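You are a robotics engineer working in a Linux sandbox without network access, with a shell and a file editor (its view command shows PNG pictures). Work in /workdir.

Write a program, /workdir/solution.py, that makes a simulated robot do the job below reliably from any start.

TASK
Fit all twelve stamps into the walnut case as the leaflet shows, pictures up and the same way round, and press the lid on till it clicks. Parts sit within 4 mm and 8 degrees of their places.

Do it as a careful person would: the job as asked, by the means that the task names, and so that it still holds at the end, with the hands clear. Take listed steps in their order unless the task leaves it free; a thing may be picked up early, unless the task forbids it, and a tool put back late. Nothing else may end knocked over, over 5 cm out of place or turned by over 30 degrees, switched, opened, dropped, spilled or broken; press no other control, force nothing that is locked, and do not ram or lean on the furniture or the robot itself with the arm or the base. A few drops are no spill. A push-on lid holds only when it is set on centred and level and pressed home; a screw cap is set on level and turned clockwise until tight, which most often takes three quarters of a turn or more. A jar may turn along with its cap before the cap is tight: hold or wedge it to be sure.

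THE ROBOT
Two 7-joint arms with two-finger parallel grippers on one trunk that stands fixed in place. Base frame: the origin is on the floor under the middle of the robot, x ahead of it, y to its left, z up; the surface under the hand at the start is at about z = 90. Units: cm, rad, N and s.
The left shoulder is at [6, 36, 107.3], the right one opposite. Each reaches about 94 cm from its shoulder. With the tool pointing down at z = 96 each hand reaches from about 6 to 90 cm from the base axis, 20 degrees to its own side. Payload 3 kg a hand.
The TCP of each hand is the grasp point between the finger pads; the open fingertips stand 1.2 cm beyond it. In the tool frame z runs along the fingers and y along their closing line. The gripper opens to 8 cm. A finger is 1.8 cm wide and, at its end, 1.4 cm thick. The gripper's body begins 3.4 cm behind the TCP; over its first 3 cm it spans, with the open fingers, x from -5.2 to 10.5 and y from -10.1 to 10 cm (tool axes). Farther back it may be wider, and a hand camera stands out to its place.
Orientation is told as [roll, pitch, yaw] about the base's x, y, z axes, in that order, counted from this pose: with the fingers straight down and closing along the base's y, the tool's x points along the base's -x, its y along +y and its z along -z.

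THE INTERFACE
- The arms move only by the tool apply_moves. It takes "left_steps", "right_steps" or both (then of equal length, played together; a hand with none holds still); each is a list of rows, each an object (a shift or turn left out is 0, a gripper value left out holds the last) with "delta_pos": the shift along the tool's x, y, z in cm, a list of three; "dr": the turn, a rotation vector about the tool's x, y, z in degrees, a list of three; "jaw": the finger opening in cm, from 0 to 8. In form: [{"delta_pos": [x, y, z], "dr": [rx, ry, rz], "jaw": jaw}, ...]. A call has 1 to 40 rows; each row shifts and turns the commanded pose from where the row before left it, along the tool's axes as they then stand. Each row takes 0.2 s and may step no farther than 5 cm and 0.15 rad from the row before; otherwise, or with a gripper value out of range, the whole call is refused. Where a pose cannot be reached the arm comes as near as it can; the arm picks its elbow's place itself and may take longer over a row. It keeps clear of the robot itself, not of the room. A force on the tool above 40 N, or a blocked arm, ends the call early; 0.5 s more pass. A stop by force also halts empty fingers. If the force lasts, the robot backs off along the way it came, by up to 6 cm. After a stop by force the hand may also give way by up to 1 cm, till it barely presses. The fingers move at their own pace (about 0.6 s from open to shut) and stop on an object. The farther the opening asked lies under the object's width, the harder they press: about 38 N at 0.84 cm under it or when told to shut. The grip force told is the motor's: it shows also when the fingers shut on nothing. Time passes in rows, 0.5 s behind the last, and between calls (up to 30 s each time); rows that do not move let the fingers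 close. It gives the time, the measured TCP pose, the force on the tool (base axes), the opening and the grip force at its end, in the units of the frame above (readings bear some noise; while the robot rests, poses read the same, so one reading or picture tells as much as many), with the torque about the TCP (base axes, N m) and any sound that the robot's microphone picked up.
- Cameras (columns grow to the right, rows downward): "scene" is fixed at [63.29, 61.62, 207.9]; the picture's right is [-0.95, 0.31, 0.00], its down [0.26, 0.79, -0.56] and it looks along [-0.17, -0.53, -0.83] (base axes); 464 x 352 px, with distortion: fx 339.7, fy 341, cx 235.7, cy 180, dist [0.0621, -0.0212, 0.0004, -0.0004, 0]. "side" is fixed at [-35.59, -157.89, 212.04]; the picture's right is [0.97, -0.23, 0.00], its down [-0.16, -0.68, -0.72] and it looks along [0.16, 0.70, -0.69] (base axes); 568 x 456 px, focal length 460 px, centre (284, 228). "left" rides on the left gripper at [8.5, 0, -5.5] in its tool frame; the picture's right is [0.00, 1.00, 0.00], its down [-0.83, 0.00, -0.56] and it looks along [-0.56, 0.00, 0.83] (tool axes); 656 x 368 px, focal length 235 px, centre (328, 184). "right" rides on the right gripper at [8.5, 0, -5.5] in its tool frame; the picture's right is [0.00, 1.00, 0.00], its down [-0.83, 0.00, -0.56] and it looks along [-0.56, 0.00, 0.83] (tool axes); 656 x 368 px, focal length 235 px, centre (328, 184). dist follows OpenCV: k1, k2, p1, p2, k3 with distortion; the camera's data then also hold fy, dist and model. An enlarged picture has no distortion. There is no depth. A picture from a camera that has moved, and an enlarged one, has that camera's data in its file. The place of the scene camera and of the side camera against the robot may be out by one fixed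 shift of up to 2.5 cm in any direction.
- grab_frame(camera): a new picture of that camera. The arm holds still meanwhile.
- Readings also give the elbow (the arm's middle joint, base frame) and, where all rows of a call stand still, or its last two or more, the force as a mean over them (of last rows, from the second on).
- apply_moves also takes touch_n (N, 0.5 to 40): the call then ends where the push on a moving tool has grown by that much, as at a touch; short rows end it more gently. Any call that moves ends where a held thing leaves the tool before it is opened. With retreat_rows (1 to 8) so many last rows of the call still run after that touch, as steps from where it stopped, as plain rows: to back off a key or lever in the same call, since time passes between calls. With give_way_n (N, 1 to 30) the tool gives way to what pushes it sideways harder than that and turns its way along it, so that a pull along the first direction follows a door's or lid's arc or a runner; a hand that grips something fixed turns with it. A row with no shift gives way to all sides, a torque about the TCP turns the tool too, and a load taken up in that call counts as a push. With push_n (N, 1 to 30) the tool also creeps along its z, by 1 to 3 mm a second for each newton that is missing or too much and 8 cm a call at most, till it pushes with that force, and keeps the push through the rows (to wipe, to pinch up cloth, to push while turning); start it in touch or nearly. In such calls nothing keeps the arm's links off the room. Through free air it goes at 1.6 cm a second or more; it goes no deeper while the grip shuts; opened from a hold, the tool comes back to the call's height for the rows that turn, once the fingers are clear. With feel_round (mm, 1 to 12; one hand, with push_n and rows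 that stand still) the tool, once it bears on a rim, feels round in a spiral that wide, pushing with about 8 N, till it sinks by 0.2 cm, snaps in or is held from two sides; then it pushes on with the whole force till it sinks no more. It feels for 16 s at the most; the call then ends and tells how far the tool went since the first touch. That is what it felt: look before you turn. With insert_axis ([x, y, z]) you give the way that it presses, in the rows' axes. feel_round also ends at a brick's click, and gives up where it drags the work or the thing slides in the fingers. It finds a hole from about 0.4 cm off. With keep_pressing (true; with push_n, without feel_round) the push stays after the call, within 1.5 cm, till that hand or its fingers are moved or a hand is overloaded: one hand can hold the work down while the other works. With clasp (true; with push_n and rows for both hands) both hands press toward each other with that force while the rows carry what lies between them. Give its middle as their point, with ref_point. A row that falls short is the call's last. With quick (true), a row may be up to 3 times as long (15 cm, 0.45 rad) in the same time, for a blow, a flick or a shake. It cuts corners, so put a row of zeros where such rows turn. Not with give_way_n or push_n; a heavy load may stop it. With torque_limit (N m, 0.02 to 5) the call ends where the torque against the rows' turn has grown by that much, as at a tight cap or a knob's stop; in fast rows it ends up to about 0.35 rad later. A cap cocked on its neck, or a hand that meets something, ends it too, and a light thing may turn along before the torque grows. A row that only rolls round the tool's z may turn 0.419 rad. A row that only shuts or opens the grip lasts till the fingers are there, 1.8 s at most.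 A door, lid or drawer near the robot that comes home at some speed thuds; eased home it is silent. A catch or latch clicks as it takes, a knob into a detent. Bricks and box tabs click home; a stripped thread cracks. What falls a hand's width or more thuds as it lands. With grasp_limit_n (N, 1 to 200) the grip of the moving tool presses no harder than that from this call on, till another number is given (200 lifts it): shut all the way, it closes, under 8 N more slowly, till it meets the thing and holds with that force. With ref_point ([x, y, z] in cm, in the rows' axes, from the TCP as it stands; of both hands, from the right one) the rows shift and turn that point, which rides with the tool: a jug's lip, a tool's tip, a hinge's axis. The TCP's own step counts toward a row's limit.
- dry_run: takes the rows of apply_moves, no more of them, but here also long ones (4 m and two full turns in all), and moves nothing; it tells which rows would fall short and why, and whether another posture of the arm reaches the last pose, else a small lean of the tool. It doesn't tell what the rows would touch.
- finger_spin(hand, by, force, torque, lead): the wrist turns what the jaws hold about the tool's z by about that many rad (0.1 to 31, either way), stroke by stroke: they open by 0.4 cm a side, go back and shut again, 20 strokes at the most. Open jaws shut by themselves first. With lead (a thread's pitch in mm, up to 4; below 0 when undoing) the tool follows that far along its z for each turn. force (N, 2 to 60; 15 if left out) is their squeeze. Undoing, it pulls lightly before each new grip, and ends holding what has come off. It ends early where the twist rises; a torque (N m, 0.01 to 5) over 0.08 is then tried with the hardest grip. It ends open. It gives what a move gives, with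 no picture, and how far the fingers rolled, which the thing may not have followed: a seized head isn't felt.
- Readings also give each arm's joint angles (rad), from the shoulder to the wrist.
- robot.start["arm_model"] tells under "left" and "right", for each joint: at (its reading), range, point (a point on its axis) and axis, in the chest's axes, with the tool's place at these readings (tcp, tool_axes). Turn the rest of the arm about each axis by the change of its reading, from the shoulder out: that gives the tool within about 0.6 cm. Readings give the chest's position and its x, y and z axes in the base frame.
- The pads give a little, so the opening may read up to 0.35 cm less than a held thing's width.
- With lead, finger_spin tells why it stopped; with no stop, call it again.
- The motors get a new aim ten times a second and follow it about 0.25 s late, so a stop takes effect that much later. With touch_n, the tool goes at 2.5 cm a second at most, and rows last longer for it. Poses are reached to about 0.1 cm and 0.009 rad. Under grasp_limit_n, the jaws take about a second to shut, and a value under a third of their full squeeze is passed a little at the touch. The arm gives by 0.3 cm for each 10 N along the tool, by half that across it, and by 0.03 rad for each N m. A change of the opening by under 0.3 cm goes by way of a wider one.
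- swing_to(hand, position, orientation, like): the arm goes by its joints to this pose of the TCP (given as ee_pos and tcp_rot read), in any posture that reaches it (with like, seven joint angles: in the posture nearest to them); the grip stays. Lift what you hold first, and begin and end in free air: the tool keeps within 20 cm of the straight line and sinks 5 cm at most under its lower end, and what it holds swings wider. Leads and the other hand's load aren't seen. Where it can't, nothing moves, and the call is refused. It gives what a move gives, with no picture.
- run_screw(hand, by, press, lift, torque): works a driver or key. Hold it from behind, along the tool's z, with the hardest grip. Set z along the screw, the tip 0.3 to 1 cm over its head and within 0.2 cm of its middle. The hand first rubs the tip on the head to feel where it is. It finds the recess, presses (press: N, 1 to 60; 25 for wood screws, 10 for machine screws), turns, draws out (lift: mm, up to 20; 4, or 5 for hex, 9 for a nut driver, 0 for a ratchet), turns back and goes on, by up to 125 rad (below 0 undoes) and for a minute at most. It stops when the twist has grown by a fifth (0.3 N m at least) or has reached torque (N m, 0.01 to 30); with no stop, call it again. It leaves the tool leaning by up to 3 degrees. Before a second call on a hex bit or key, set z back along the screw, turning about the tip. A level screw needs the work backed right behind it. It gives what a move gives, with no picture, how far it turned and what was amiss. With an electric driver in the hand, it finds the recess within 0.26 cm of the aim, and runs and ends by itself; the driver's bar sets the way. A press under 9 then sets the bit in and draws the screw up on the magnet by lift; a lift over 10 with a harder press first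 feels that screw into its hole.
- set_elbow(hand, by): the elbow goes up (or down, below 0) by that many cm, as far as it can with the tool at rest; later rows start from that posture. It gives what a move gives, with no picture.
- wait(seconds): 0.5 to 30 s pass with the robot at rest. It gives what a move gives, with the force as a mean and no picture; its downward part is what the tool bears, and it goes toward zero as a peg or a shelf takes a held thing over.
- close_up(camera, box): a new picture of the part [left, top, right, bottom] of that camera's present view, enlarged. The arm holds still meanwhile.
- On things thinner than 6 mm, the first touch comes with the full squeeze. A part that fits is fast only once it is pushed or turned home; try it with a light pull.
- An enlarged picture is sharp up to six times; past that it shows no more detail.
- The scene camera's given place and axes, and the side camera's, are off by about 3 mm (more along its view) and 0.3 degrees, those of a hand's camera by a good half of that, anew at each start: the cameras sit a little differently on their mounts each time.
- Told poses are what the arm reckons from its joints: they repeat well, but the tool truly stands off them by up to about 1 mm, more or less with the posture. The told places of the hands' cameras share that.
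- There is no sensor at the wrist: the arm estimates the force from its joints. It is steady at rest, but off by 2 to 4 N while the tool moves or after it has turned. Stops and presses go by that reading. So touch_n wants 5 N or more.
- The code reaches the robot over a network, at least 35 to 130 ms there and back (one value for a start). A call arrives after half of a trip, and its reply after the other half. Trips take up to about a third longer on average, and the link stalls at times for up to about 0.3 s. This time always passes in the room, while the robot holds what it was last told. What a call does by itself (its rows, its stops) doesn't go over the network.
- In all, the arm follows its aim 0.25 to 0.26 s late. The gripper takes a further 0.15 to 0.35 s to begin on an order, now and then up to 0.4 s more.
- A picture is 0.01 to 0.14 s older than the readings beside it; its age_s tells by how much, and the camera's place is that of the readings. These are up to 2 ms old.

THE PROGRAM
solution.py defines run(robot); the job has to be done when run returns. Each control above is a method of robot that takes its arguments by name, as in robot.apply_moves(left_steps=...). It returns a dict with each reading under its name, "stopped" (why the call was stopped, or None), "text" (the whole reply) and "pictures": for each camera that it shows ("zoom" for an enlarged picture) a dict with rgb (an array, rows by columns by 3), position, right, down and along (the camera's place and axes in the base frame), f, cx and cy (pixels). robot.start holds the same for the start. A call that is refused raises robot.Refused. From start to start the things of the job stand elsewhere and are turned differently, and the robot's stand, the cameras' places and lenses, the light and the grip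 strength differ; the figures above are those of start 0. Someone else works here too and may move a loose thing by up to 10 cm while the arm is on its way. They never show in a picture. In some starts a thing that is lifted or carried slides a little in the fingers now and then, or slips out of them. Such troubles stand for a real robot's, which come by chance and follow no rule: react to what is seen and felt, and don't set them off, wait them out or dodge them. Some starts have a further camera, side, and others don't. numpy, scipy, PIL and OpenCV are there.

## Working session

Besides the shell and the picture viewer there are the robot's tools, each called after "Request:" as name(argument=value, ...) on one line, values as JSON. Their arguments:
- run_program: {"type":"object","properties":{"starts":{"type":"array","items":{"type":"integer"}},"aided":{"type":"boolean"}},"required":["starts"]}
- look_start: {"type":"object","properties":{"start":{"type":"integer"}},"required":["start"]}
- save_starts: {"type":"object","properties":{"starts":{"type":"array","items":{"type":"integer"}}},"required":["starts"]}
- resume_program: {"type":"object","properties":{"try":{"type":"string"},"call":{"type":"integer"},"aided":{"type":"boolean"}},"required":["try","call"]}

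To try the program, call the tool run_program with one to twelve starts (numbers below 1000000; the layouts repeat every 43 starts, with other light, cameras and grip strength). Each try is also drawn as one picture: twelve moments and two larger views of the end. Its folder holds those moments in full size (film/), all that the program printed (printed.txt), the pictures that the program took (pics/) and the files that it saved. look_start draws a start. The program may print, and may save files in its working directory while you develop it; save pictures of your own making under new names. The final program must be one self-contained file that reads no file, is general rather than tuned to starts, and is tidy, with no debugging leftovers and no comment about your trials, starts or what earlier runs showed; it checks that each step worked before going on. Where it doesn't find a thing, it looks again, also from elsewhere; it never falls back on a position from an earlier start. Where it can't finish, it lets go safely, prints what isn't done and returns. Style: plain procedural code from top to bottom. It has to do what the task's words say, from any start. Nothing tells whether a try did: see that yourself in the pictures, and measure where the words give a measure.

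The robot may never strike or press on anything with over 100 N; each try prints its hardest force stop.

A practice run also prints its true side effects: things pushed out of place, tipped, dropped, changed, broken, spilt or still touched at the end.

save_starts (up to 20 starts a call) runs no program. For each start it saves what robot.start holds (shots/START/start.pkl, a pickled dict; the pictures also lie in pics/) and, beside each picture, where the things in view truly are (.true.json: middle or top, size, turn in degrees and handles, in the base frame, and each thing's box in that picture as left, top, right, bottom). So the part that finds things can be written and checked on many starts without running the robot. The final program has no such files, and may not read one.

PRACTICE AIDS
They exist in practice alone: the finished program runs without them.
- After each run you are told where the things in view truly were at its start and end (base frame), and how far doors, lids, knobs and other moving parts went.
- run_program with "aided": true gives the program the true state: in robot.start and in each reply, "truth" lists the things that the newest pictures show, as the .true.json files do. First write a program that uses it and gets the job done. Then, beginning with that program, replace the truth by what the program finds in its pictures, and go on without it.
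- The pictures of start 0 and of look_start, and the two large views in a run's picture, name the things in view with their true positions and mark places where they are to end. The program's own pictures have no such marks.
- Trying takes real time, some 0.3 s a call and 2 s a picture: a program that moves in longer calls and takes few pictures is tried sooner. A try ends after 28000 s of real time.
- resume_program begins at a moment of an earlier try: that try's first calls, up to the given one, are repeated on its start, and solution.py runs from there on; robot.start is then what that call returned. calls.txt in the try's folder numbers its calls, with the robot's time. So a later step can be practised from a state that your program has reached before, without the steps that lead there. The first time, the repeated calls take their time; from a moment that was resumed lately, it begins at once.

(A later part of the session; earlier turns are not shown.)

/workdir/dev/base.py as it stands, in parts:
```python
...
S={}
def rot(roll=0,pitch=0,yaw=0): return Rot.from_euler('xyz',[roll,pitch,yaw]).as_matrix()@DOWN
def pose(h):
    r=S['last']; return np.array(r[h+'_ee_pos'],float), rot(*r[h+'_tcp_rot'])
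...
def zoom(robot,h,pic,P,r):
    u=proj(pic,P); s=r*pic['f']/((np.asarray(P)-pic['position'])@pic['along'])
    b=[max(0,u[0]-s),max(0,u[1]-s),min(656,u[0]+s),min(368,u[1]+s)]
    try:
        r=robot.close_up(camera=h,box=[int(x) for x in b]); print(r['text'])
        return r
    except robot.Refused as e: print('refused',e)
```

View /tmp/m.png

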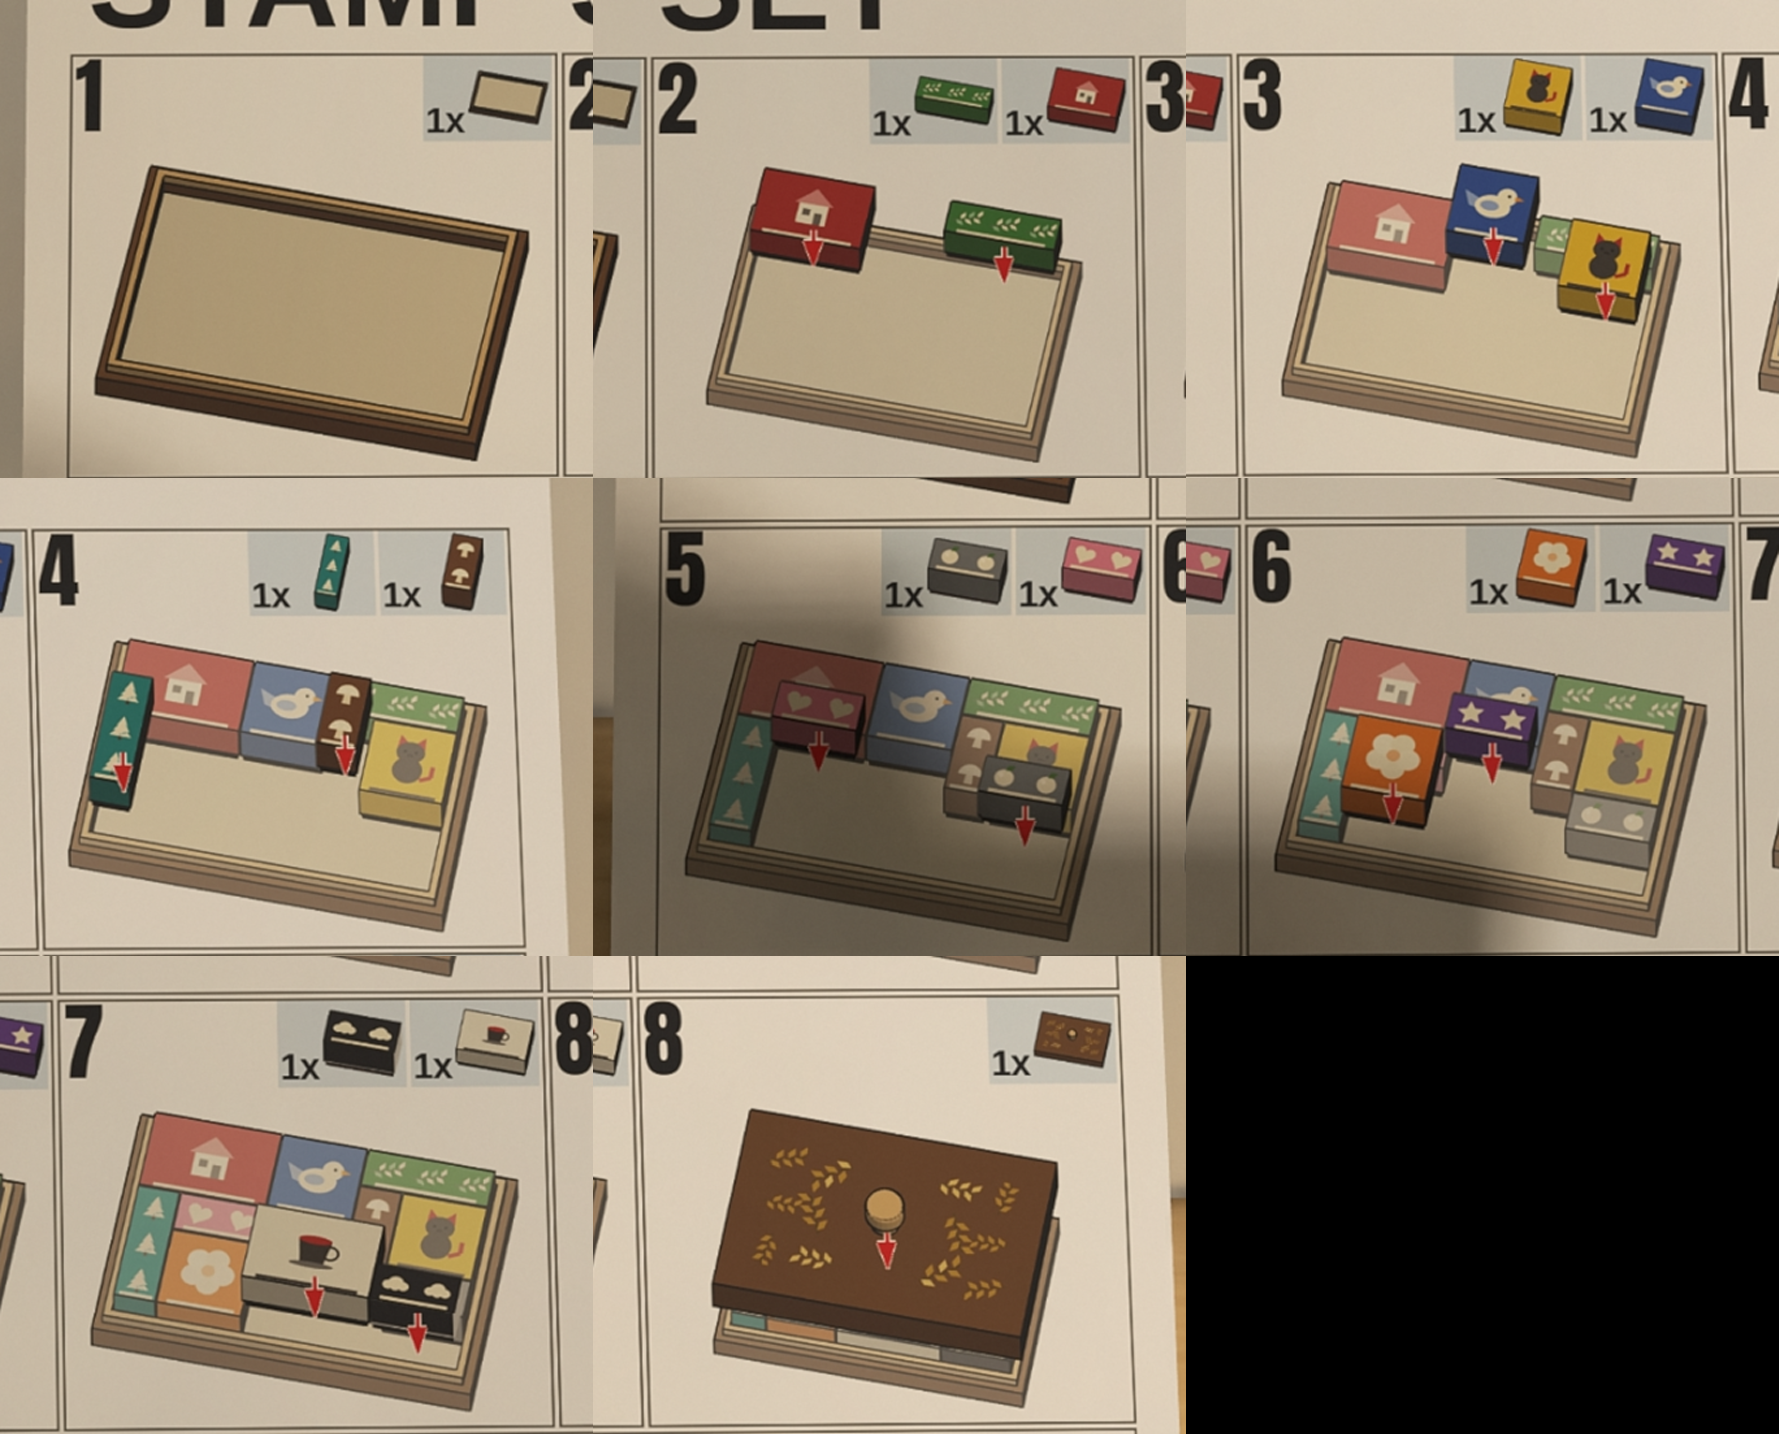

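View /tmp/m2.png

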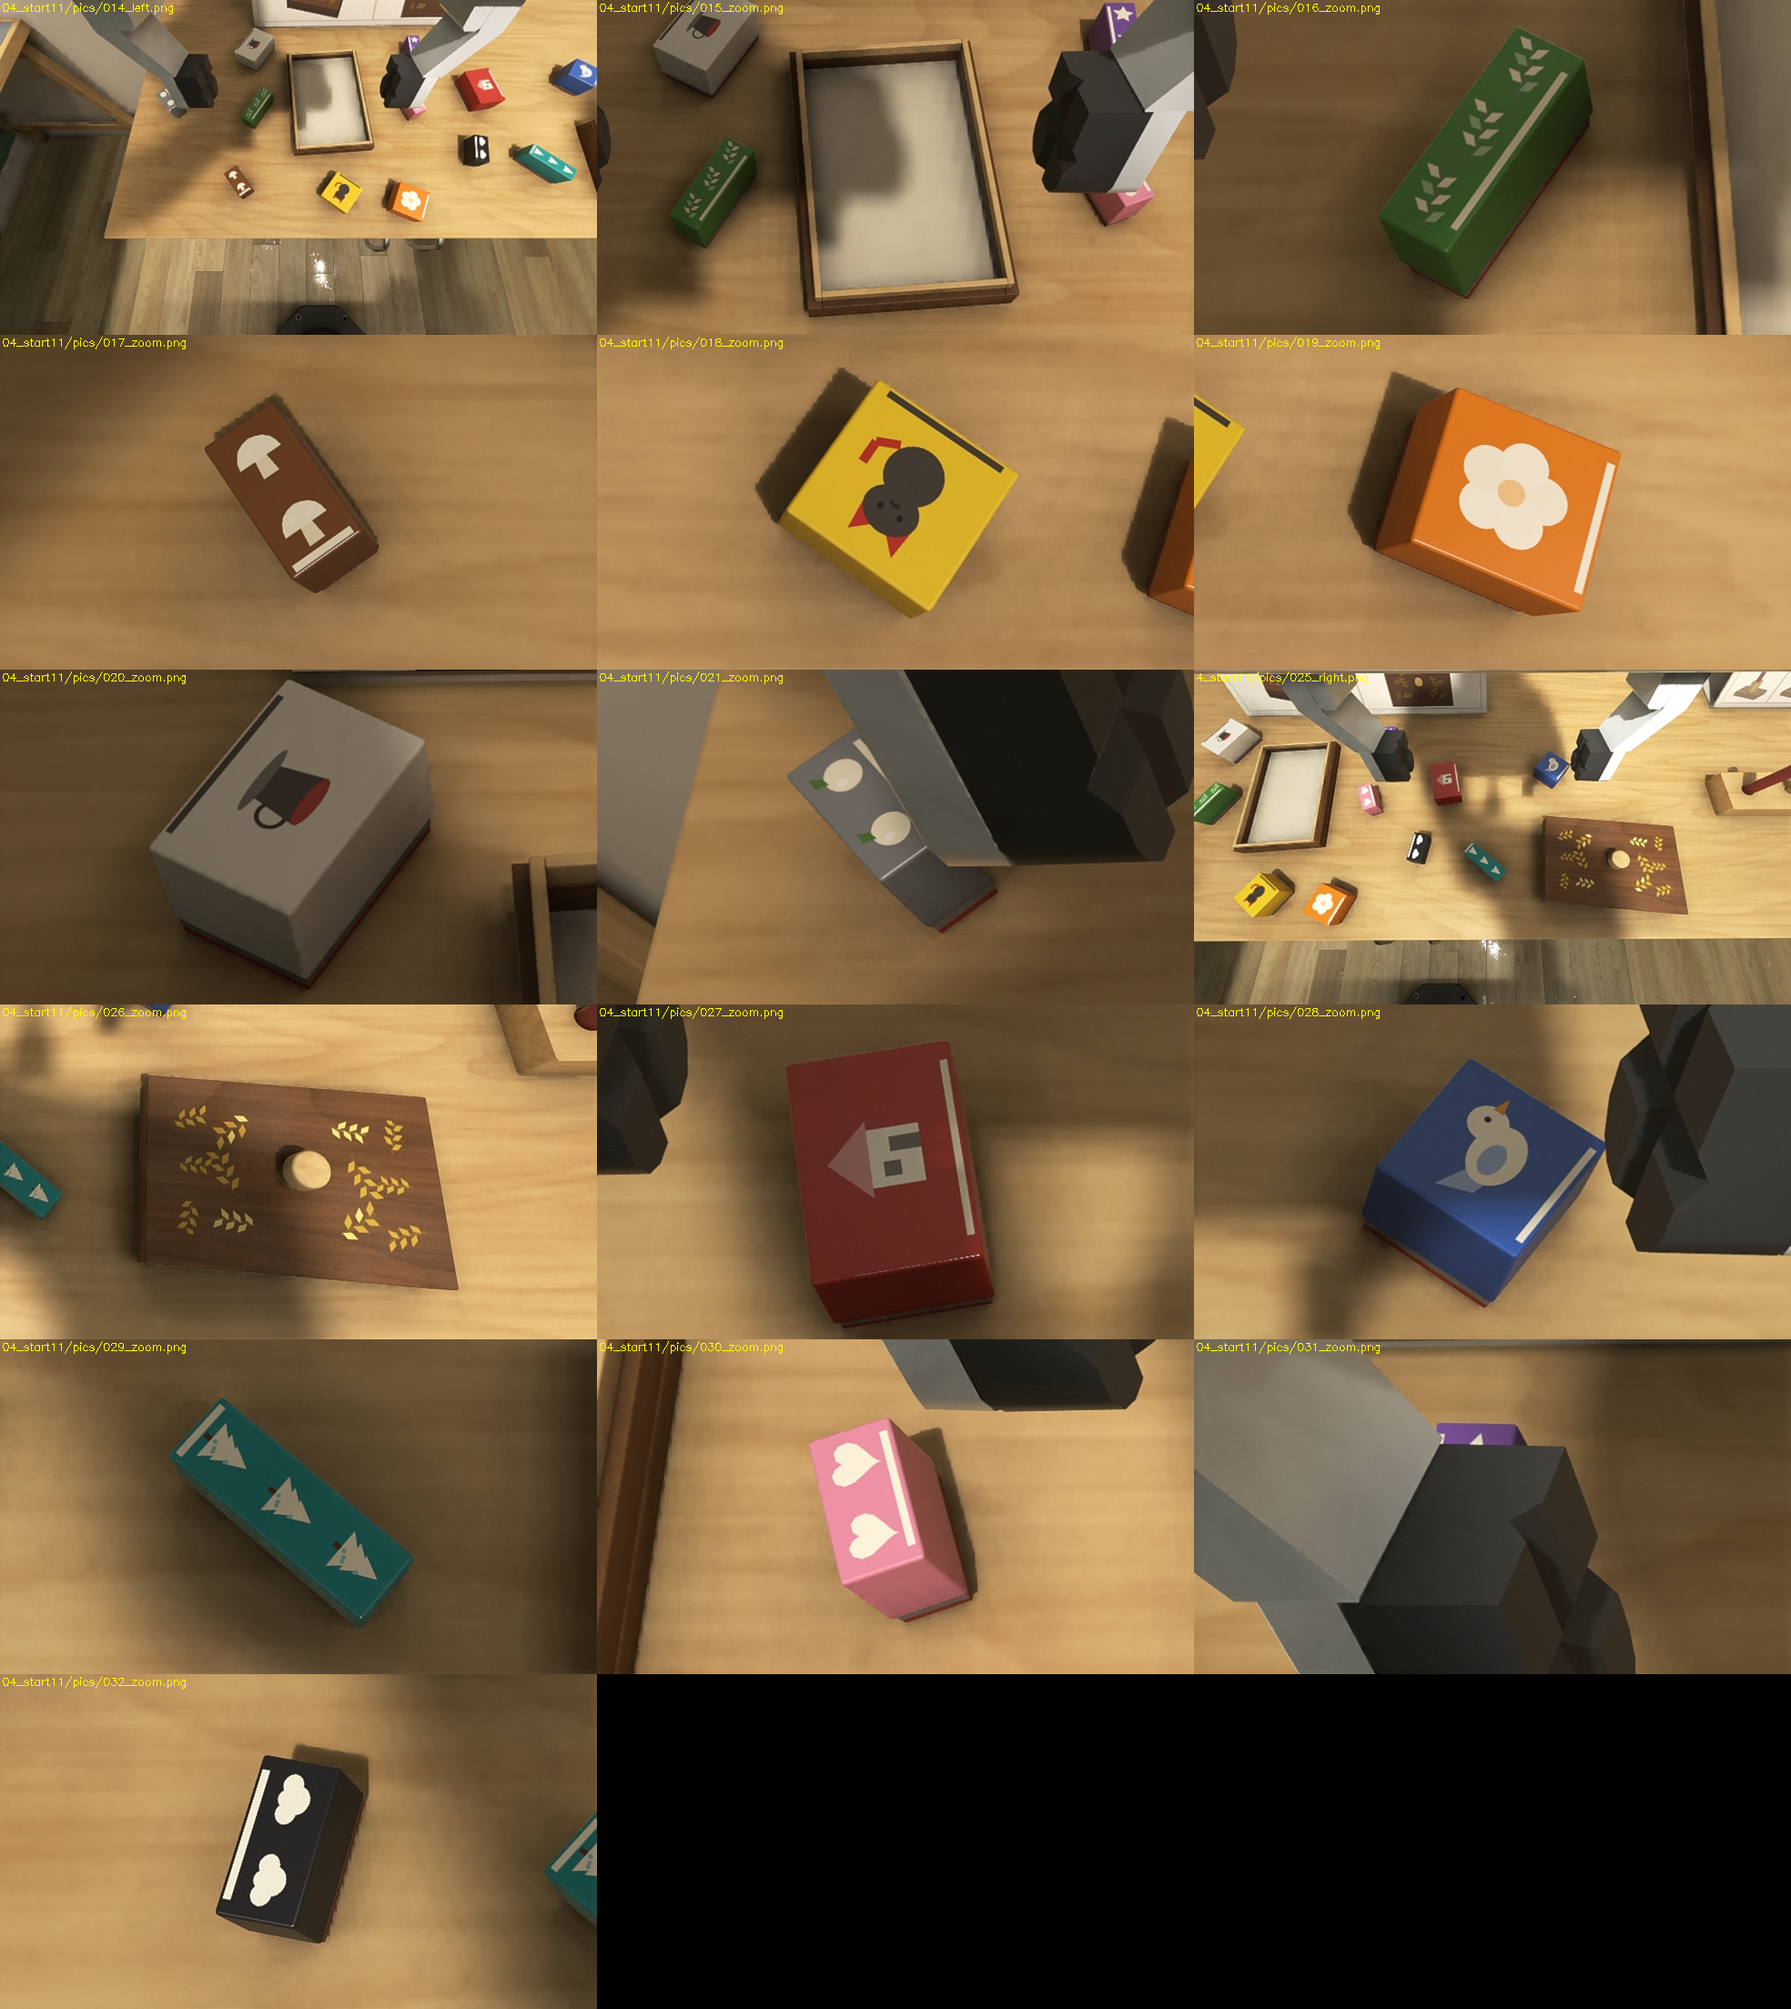

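```bash
cd /workdir
cat > dev/top.py <<'E'
import pickle,numpy as np,cv2,sys,json,glob
def rect(pic,z=90,s=4):
    X,Y=np.meshgrid(np.arange(112,48,-1/s),np.arange(55,-95,-1/s),indexing='ij')
    d=np.stack([X,Y,0*X+z],-1)-pic['position']; w=d@pic['along']
    u=pic['cx']+pic['f']*(d@pic['right'])/w; v=pic['cy']+pic['f']*(d@pic['down'])/w
    return cv2.remap(pic['rgb'][...,::-1].copy(),u.astype('f'),v.astype('f'),1),Y
ims=[]
for s in map(int,sys.argv[1:]):
    st=pickle.load(open(f'shots/{s}/start.pkl','rb'))
    a,Y=rect(st['pictures']['left']); b,_=rect(st['pictures']['right'])
    m=(st['left_ee_pos'][1]+st['right_ee_pos'][1])/2
    im=np.where((Y>m)[...,None],a,b).copy(); cv2.putText(im,str(s),(5,20),0,.7,(0,0,255),2); ims.append(im)
cv2.imwrite('/tmp/m.png',np.vstack([np.hstack(ims[i:i+3]) for i in range(0,len(ims),3)]))
E
python3 dev/top.py 1 6 7 9 13 15 19 21 22 26 28 29 30 14 17
python3 - <<'E'
import json,glob,numpy as np
def corners(t):
    a=np.radians(t['yaw']);R=np.array([[np.cos(a),-np.sin(a)],[np.sin(a),np.cos(a)]]);w,d=t['size'][:2]
    s=np.linspace(-1,1,40); P=np.r_[np.c_[s,s*0+1],np.c_[s,s*0-1],np.c_[s*0+1,s],np.c_[s*0-1,s]]*[w/2,d/2]
    return P@R.T+t['centre'][:2]
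for s in range(31):
    th={}
    for f in glob.glob(f'/workdir/shots/{s}/pics/*.true.json'):
        for t in json.load(open(f))['things']:
            if 'stamp' in t['name']: th[t['name']]=t
    rr={n:min(np.hypot(t['centre'][0]-6,t['centre'][1]-y) for y in(36,-36)) for n,t in th.items()}
    C={n:corners(t) for n,t in th.items()}
    g=sorted((round(np.linalg.norm(C[a][:,None]-C[b][None],axis=2).min(),1),a.split()[0],b.split()[0]) for a in C for b in C if a<b)
    print(s,len(th),'case %.1f lid %.1f'%(rr['walnut stamp case'],rr['stamp case lid']),'far',sorted([round(float(v),1) for n,v in rr.items() if 'case' not in n])[-4:],[(float(a),b,c) for a,b,c in g[:2]])
E
```

```text
0 14 case 77.7 lid 72.6 far [74.6, 76.3, 82.3, 83.8] [(2.5, 'cat', 'toadstool'), (2.8, 'bird', 'star')]
1 14 case 75.1 lid 76.5 far [74.2, 78.1, 79.6, 91.3] [(1.8, 'bird', 'walnut'), (2.2, 'heart', 'walnut')]
2 14 case 75.8 lid 62.5 far [68.7, 71.1, 72.3, 78.5] [(2.0, 'heart', 'walnut'), (2.4, 'toadstool', 'walnut')]
3 14 case 77.5 lid 88.0 far [73.3, 73.6, 79.1, 80.2] [(2.5, 'leaf', 'toadstool'), (3.4, 'heart', 'walnut')]
4 14 case 77.2 lid 62.3 far [69.5, 69.7, 78.1, 87.3] [(1.9, 'bird', 'flower'), (2.0, 'apple', 'heart')]
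5 14 case 77.7 lid 67.4 far [72.7, 73.3, 77.7, 87.3] [(1.9, 'flower', 'walnut'), (2.2, 'cat', 'leaf')]
6 14 case 72.3 lid 70.1 far [69.4, 71.9, 76.4, 87.9] [(2.7, 'heart', 'house'), (3.3, 'heart', 'walnut')]
7 14 case 77.9 lid 88.7 far [70.7, 74.9, 78.7, 83.6] [(1.8, 'flower', 'walnut'), (2.4, 'bird', 'heart')]
8 14 case 77.6 lid 67.0 far [70.6, 74.3, 74.7, 81.0] [(2.0, 'bird', 'walnut'), (2.6, 'toadstool', 'walnut')]
9 14 case 76.5 lid 79.1 far [71.9, 71.9, 78.2, 87.9] [(1.8, 'cat', 'cup'), (3.2, 'apple', 'walnut')]
10 14 case 74.3 lid 68.5 far [67.4, 68.9, 74.8, 77.0] [(2.2, 'bird', 'walnut'), (2.4, 'heart', 'walnut')]
11 14 case 76.0 lid 58.9 far [73.3, 74.2, 81.2, 83.4] [(2.4, 'leaf', 'walnut'), (3.0, 'cup', 'walnut')]
12 14 case 76.1 lid 66.6 far [70.6, 72.5, 81.2, 86.1] [(2.6, 'heart', 'toadstool'), (3.4, 'leaf', 'toadstool')]
13 14 case 69.8 lid 81.8 far [67.4, 69.0, 78.1, 81.2] [(1.9, 'flower', 'heart'), (2.1, 'flower', 'house')]
14 14 case 74.9 lid 78.4 far [68.4, 77.2, 77.8, 88.5] [(2.3, 'star', 'walnut'), (2.6, 'toadstool', 'tree')]
15 14 case 77.3 lid 63.7 far [68.2, 68.9, 76.1, 87.2] [(2.7, 'heart', 'stamp'), (3.3, 'cloud', 'walnut')]
16 14 case 76.0 lid 61.4 far [77.0, 77.0, 80.0, 86.5] [(2.8, 'apple', 'toadstool'), (2.8, 'bird', 'flower')]
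17 14 case 77.3 lid 80.9 far [71.6, 72.1, 72.5, 80.6] [(2.4, 'cat', 'leaf'), (2.5, 'heart', 'tree')]
18 14 case 74.4 lid 68.8 far [71.8, 80.6, 81.1, 82.8] [(2.2, 'apple', 'heart'), (2.4, 'tree', 'walnut')]
19 14 case 70.1 lid 60.9 far [72.5, 79.5, 82.2, 88.7] [(2.5, 'house', 'star'), (2.6, 'bird', 'walnut')]
20 14 case 76.8 lid 63.8 far [73.0, 74.7, 80.6, 84.6] [(1.8, 'tree', 'walnut'), (2.1, 'bird', 'walnut')]
21 14 case 77.7 lid 71.1 far [72.7, 75.0, 82.0, 86.5] [(2.5, 'house', 'tree'), (2.6, 'flower', 'toadstool')]
22 14 case 75.2 lid 65.3 far [78.5, 78.8, 80.7, 88.2] [(1.7, 'stamp', 'tree'), (2.8, 'cloud', 'cup')]
23 14 case 80.2 lid 60.7 far [74.6, 74.8, 75.7, 76.1] [(2.2, 'cloud', 'leaf'), (2.4, 'apple', 'toadstool')]
24 14 case 79.7 lid 80.9 far [72.0, 73.7, 77.1, 77.5] [(1.8, 'bird', 'cup'), (1.8, 'bird', 'walnut')]
25 14 case 79.2 lid 72.1 far [76.2, 77.6, 78.8, 81.0] [(1.7, 'house', 'walnut'), (1.9, 'flower', 'tree')]
26 14 case 70.8 lid 67.4 far [78.9, 83.6, 85.0, 87.1] [(2.0, 'cup', 'walnut'), (2.3, 'apple', 'flower')]
27 14 case 74.3 lid 67.4 far [75.4, 76.6, 76.8, 81.6] [(2.0, 'flower', 'house'), (2.4, 'heart', 'house')]
28 14 case 67.7 lid 59.4 far [73.4, 73.9, 77.9, 83.3] [(1.8, 'heart', 'tree'), (3.0, 'apple', 'walnut')]
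29 14 case 76.7 lid 63.5 far [68.7, 75.6, 77.6, 89.7] [(1.7, 'star', 'walnut'), (2.7, 'house', 'star')]
30 14 case 68.1 lid 62.6 far [76.3, 77.1, 83.3, 83.4] [(1.8, 'apple', 'cup'), (2.7, 'cat', 'cup')]
```

View /tmp/m.png

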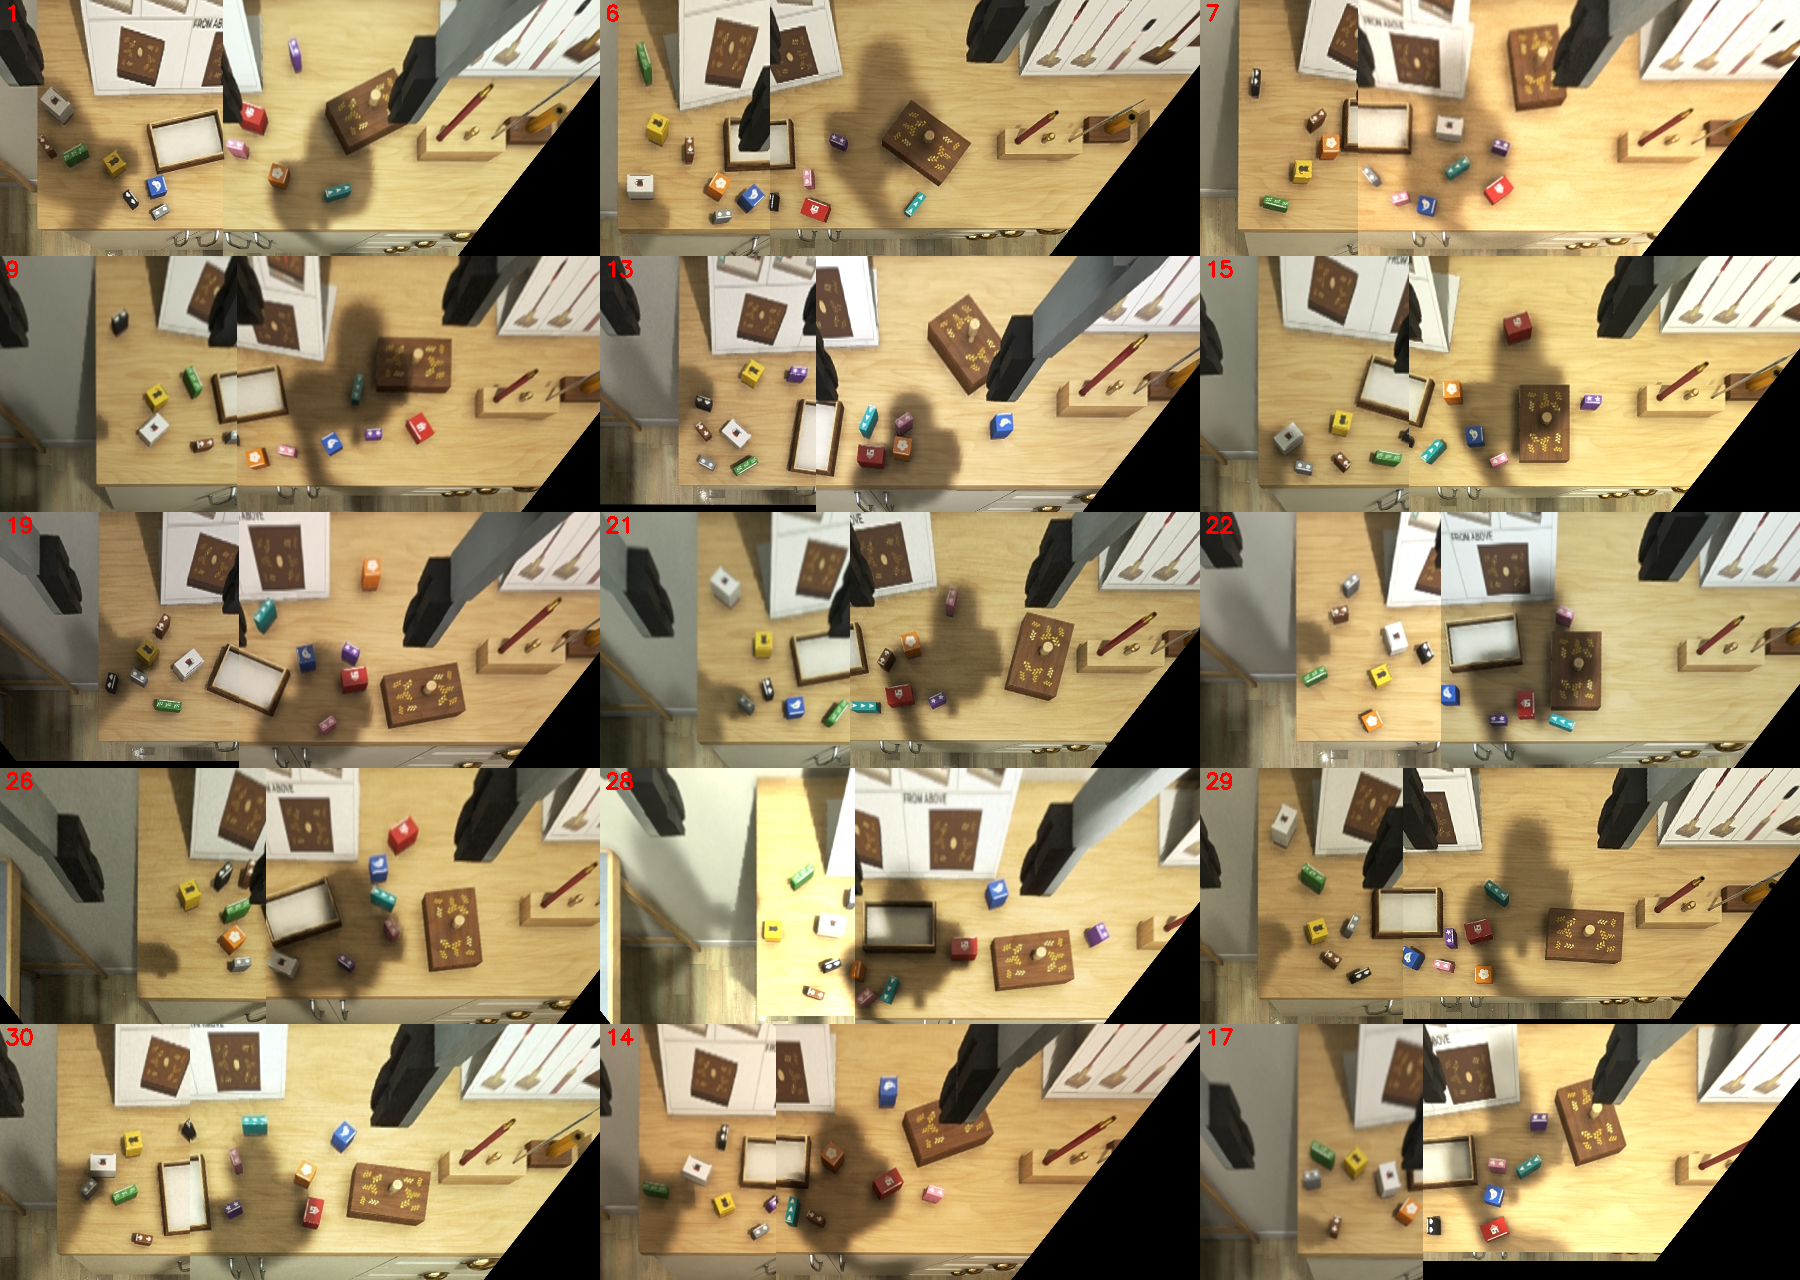

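```bash
cd /workdir; cat >> dev/base.py <<'E'
def hrot(yaw,lean): return rot(0,np.radians(lean),np.radians(yaw))
def yl(h):
    p,R=pose(h); y=R[:,1]; yaw=np.degrees(np.arctan2(-y[0],y[1])); lean=np.degrees(np.arctan2(R[2,0],-R[2,2]))
    q=S['last'][h+'_joint angles']; sg=1 if h=='left' else -1
    est=np.degrees(np.arctan2(p[1]-36*sg,p[0]-6)+sg*q[6])
    return yaw+360*round((est-yaw)/360),lean
def mv(robot,h,p,yaw=None,lean=None,step=4.,jaw=None,quiet=False,**k):
    p0,R0=pose(h); y0,l0=yl(h); p=np.array(p,float)
    yaw=y0 if yaw is None else yaw; lean=l0 if lean is None else lean
    n=max(1,int(np.ceil(max(np.linalg.norm(p-p0)/step,np.hypot(yaw-y0,lean-l0)/7.5))))
    rs=[];pp,RR=p0,R0
    for i in range(1,n+1):
        q=p0+(p-p0)*i/n;R=hrot(y0+(yaw-y0)*i/n,l0+(lean-l0)*i/n)
        d={'delta_pos':(RR.T@(q-pp)).tolist(),'dr':Rot.from_matrix(RR.T@R).as_rotvec(degrees=True).tolist()}
        if jaw is not None: d['jaw']=jaw
        rs.append(d);pp,RR=q,R
    for i in range(0,n,40): S['last']=r=robot.apply_moves(**{h+'_steps':rs[i:i+40]},**k)
    q,R=pose(h)
    if not quiet: print('mv',h,np.round(p,2),round(yaw,1),round(lean,1),'err',np.round(q-p,2),np.round(Rot.from_matrix(R@RR.T).as_rotvec(degrees=True),2),r['stopped'],'F',r[h+'_contact_force'],'w',r[h+'_grip_width'],r[h+'_grip_force'],'t',r['t'],r[h+'_joint angles'])
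    return r
def jaw(robot,h,w,**k):
    S['last']=r=robot.apply_moves(**{h+'_steps':[{'jaw':w}]},**k)
    print('jaw',w,r[h+'_ee_pos'],r[h+'_tcp_rot'],r['stopped'],'F',r[h+'_contact_force'],'w',r[h+'_grip_width'],r[h+'_grip_force'],'t',r['t'])
def grab(robot,h): return robot.grab_frame(camera=h)['pictures'][h]
E
cat dev/base.py > solution.py; cat >> solution.py <<'E'
import time
def run(robot):
    S['last']=robot.start
    T={t['name']:t for t in robot.start['truth']}
    h='right'
    t0=time.time()
    mv(robot,'left',[45,45,120])
    mv(robot,h,[62,-32,100],0,0)
    for i in range(3): mv(robot,h,[62,-32,100],0,0)
    for i in range(3):
        S['last']=r=robot.apply_moves(right_steps=[{}]); print('zero',r['right_ee_pos'],r['right_tcp_rot'])
    for i in range(6):
        S['last']=r=robot.apply_moves(right_steps=[{'delta_pos':[0,0.03,0]}]); print('dy .03',r['right_ee_pos'],r['right_tcp_rot'])
    print('real',time.time()-t0)
    for w,lean in ((8,0),(2,0),(4,15),(4,30),(4,45),(4,-15)):
        mv(robot,h,[62,-32,96],0,lean,jaw=w)
        mv(robot,h,[62,-32,93],0,lean,jaw=w)
        r=mv(robot,h,[62,-32,90.3],0,lean,step=.15,touch_n=6)
        grab(robot,h)
        mv(robot,h,[62,-32,96],0,lean)
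    print(r['text'])
    print('real',time.time()-t0)
    c=T['bird stamp']['centre']
    for lean in (0,20):
        mv(robot,h,[c[0],c[1],102],135,lean,jaw=5.5); grab(robot,h)
        mv(robot,h,[c[0],c[1],96],135,lean); grab(robot,h)
        mv(robot,h,[c[0],c[1],93.0],135,lean,step=1)
        jaw(robot,h,0); grab(robot,h)
        mv(robot,h,[c[0],c[1],98],135,lean)
        mv(robot,h,[74,0,104],179,lean); grab(robot,h)
        mv(robot,h,[74,0,96.5],179,lean); pic=grab(robot,h)
        zoom(robot,h,pic,[74,0,95.5],3)
        pic=grab(robot,'scene'); zoom(robot,'scene',pic,[74,0,98],12)
        pic=grab(robot,'side'); zoom(robot,'side',pic,[74,0,98],16)
        mv(robot,h,[c[0],c[1],98],135,lean)
        mv(robot,h,[c[0],c[1],94.0],135,lean,step=1)
        jaw(robot,h,5.5); grab(robot,h)
    mv(robot,h,[c[0],c[1],110],135,lean)
    print('real',time.time()-t0)
E
```

```text
(no output)
```

Request:
run_program(starts=[0], aided=true)

```text
start 0: the program ran to its end; ended at 85 s after 87 calls; force stops 0; side effects: none; picture: runs/005_start0/film.png
truly, at the start (base frame, cm): walnut stamp case middle [76.0, 2.2, 91.0], turned -91.0 degrees; house stamp middle [61.2, 1.8, 91.3], turned -136.0 degrees; bird stamp middle [64.4, -18.9, 91.3], turned -135.0 degrees; leaf stamp middle [78.4, 18.0, 91.3], turned 146.0 degrees; toadstool stamp middle [69.0, 23.5, 91.3], turned 155.0 degrees; cat stamp middle [62.4, 23.6, 91.3], turned 15.0 degrees; tree stamp middle [81.1, -22.3, 91.3], turned 168.0 degrees; heart stamp middle [84.8, -12.1, 91.3], turned -55.0 degrees; star stamp middle [70.2, -15.0, 91.3], turned -91.0 degrees; flower stamp middle [76.2, -14.3, 91.3], turned -170.0 degrees; cup stamp middle [68.8, 16.0, 91.3], turned -1.0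 degrees; apple stamp middle [88.8, 22.9, 91.3], turned 148.0 degrees; cloud stamp middle [74.1, 31.7, 91.3], turned -5.0 degrees; stamp case lid middle [78.0, -45.2, 92.2], turned 176.0 degrees
truly, at the end (base frame, cm): walnut stamp case middle [76.0, 2.2, 91.0], turned -91.0 degrees; house stamp middle [61.2, 1.8, 91.3], turned -136.0 degrees; bird stamp middle [64.5, -18.9, 91.3], turned -135.0 degrees; leaf stamp middle [78.4, 18.0, 91.3], turned 146.0 degrees; toadstool stamp middle [69.0, 23.5, 91.3], turned 155.0 degrees; cat stamp middle [62.4, 23.6, 91.3], turned 15.0 degrees; tree stamp middle [81.1, -22.3, 91.3], turned 168.0 degrees; heart stamp middle [84.8, -12.1, 91.3], turned -55.0 degrees; star stamp middle [70.2, -15.0, 91.3], turned -91.0 degrees; flower stamp middle [76.2, -14.3, 91.3], turned -170.0 degrees; cup stamp middle [68.8, 16.0, 91.3], turned -1.0 degrees; apple stamp middle [88.8, 22.9, 91.3], turned 148.0 degrees; cloud stamp middle [74.1, 31.7, 91.3], turned -5.0 degrees; stamp case lid middle [78.0, -45.2, 92.2], turned 176.0 degrees; leaflet middle [99.0, -6.6, 103.3], turned -88.0 degrees
.25, -2.505]
2.63 times; it has an f, cx and cy of its own
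5.41 times; it has an f, cx and cy of its own
6.42 times; it has an f, cx and cy of its own
mv right [ 64.4 -18.9  98. ] 135 0 err [0.04 0.01 0.03] [-0.32  0.32  0.1 ] None F [-2.3, 5.4, -1.9] w 3.83 37.7 t 66.5 [-0.014, 0.293, 0.321, 1.937, -0.119, 0.937, -1.993]
mv right [ 64.4 -18.9  94. ] 135 0 err [0.07 0.   0.  ] [-0.12 -0.12  0.22] None F [-2.8, 5.0, -1.2] w 3.83 37.8 t 68.1 [-0.009, 0.349, 0.311, 1.974, -0.145, 0.836, -1.977]
jaw 5.5 [64.47, -18.91, 94.05] [0.0, 0.003, 2.36] None F [-2.6, 4.0, -1.4] w 5.53 0.0 t 69.5
mv right [ 64.4 -18.9 102. ] 135 20 err [ 0.02 -0.11 -0.01] [ 0.4   0.01 -0.03] None F [-2.1, 3.9, -2.0] w 5.53 0.0 t 70.7 [0.105, 0.173, 0.25, 2.033, -0.478, 0.843, -1.703]
mv right [ 64.4 -18.9  96. ] 135 20 err [ 0.03  0.06 -0.06] [-0.11  0.27  0.12] None F [-2.0, 3.9, -0.9] w 5.53 0.2 t 71.9 [0.12, 0.269, 0.229, 2.065, -0.569, 0.745, -1.611]
mv right [ 64.4 -18.9  93. ] 135 20 err [-0.04  0.    0.1 ] [-0.28 -0.28  0.1 ] None F [-2.5, 4.6, -2.9] w 5.53 0.1 t 73.2 [0.131, 0.314, 0.209, 2.079, -0.627, 0.689, -1.555]
jaw 0 [64.36, -18.9, 93.1] [0.002, 0.354, 2.358] None F [-3.2, 4.8, -2.7] w 3.82 38.3 t 74.8
mv right [ 64.4 -18.9  98. ] 135 20 err [-0.05 -0.09 -0.01] [ 0.24  0.09 -0.14] None F [-3.1, 2.3, -3.5] w 3.82 38.0 t 75.9 [0.112, 0.232, 0.239, 2.063, -0.536, 0.773, -1.639]
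mv right [ 74.   0. 104.] 179 20 err [0.06 0.06 0.08] [ 0.11 -0.11 -0.03] None F [-3.1, 2.7, -2.5] w 3.82 38.0 t 77.7 [0.204, 0.616, 0.419, 1.4, -0.527, 0.916, -2.335]
mv right [74.   0.  96.5] 179 20 err [-0.01 -0.01  0.03] [-0.16 -0.11 -0.07] None F [-3.2, 4.2, -2.4] w 3.82 38.1 t 78.7 [0.218, 0.691, 0.377, 1.468, -0.59, 0.785, -2.269]
2.67 times; it has an f, cx and cy of its own
5.41 times; it has an f, cx and cy of its own
6.42 times; it has an f, cx and cy of its own
mv right [ 64.4 -18.9  98. ] 135 20 err [-0.02 -0.1  -0.04] [ 0.    0.   -0.18] None F [-2.0, 4.8, -1.7] w 3.82 37.7 t 81.0 [0.126, 0.232, 0.225, 2.061, -0.539, 0.773, -1.637]
mv right [ 64.4 -18.9  94. ] 135 20 err [ 0.07  0.03 -0.04] [-0.08 -0.08  0.33] None F [-2.8, 4.5, -1.1] w 3.82 37.8 t 82.4 [0.136, 0.302, 0.208, 2.073, -0.602, 0.703, -1.58]
jaw 5.5 [64.47, -18.87, 93.96] [0.0, 0.351, 2.362] None F [-2.7, 3.7, -0.8] w 5.53 0.1 t 83.5
mv right [ 64.4 -18.9 110. ] 135 20 err [0.02 0.02 0.04] [ 0.    0.   -0.13] None F [-2.3, 4.1, -1.7] w 5.53 0.0 t 85.3 [0.115, 0.091, 0.257, 1.93, -0.407, 1.014, -1.787]
real 56.979167461395264
```

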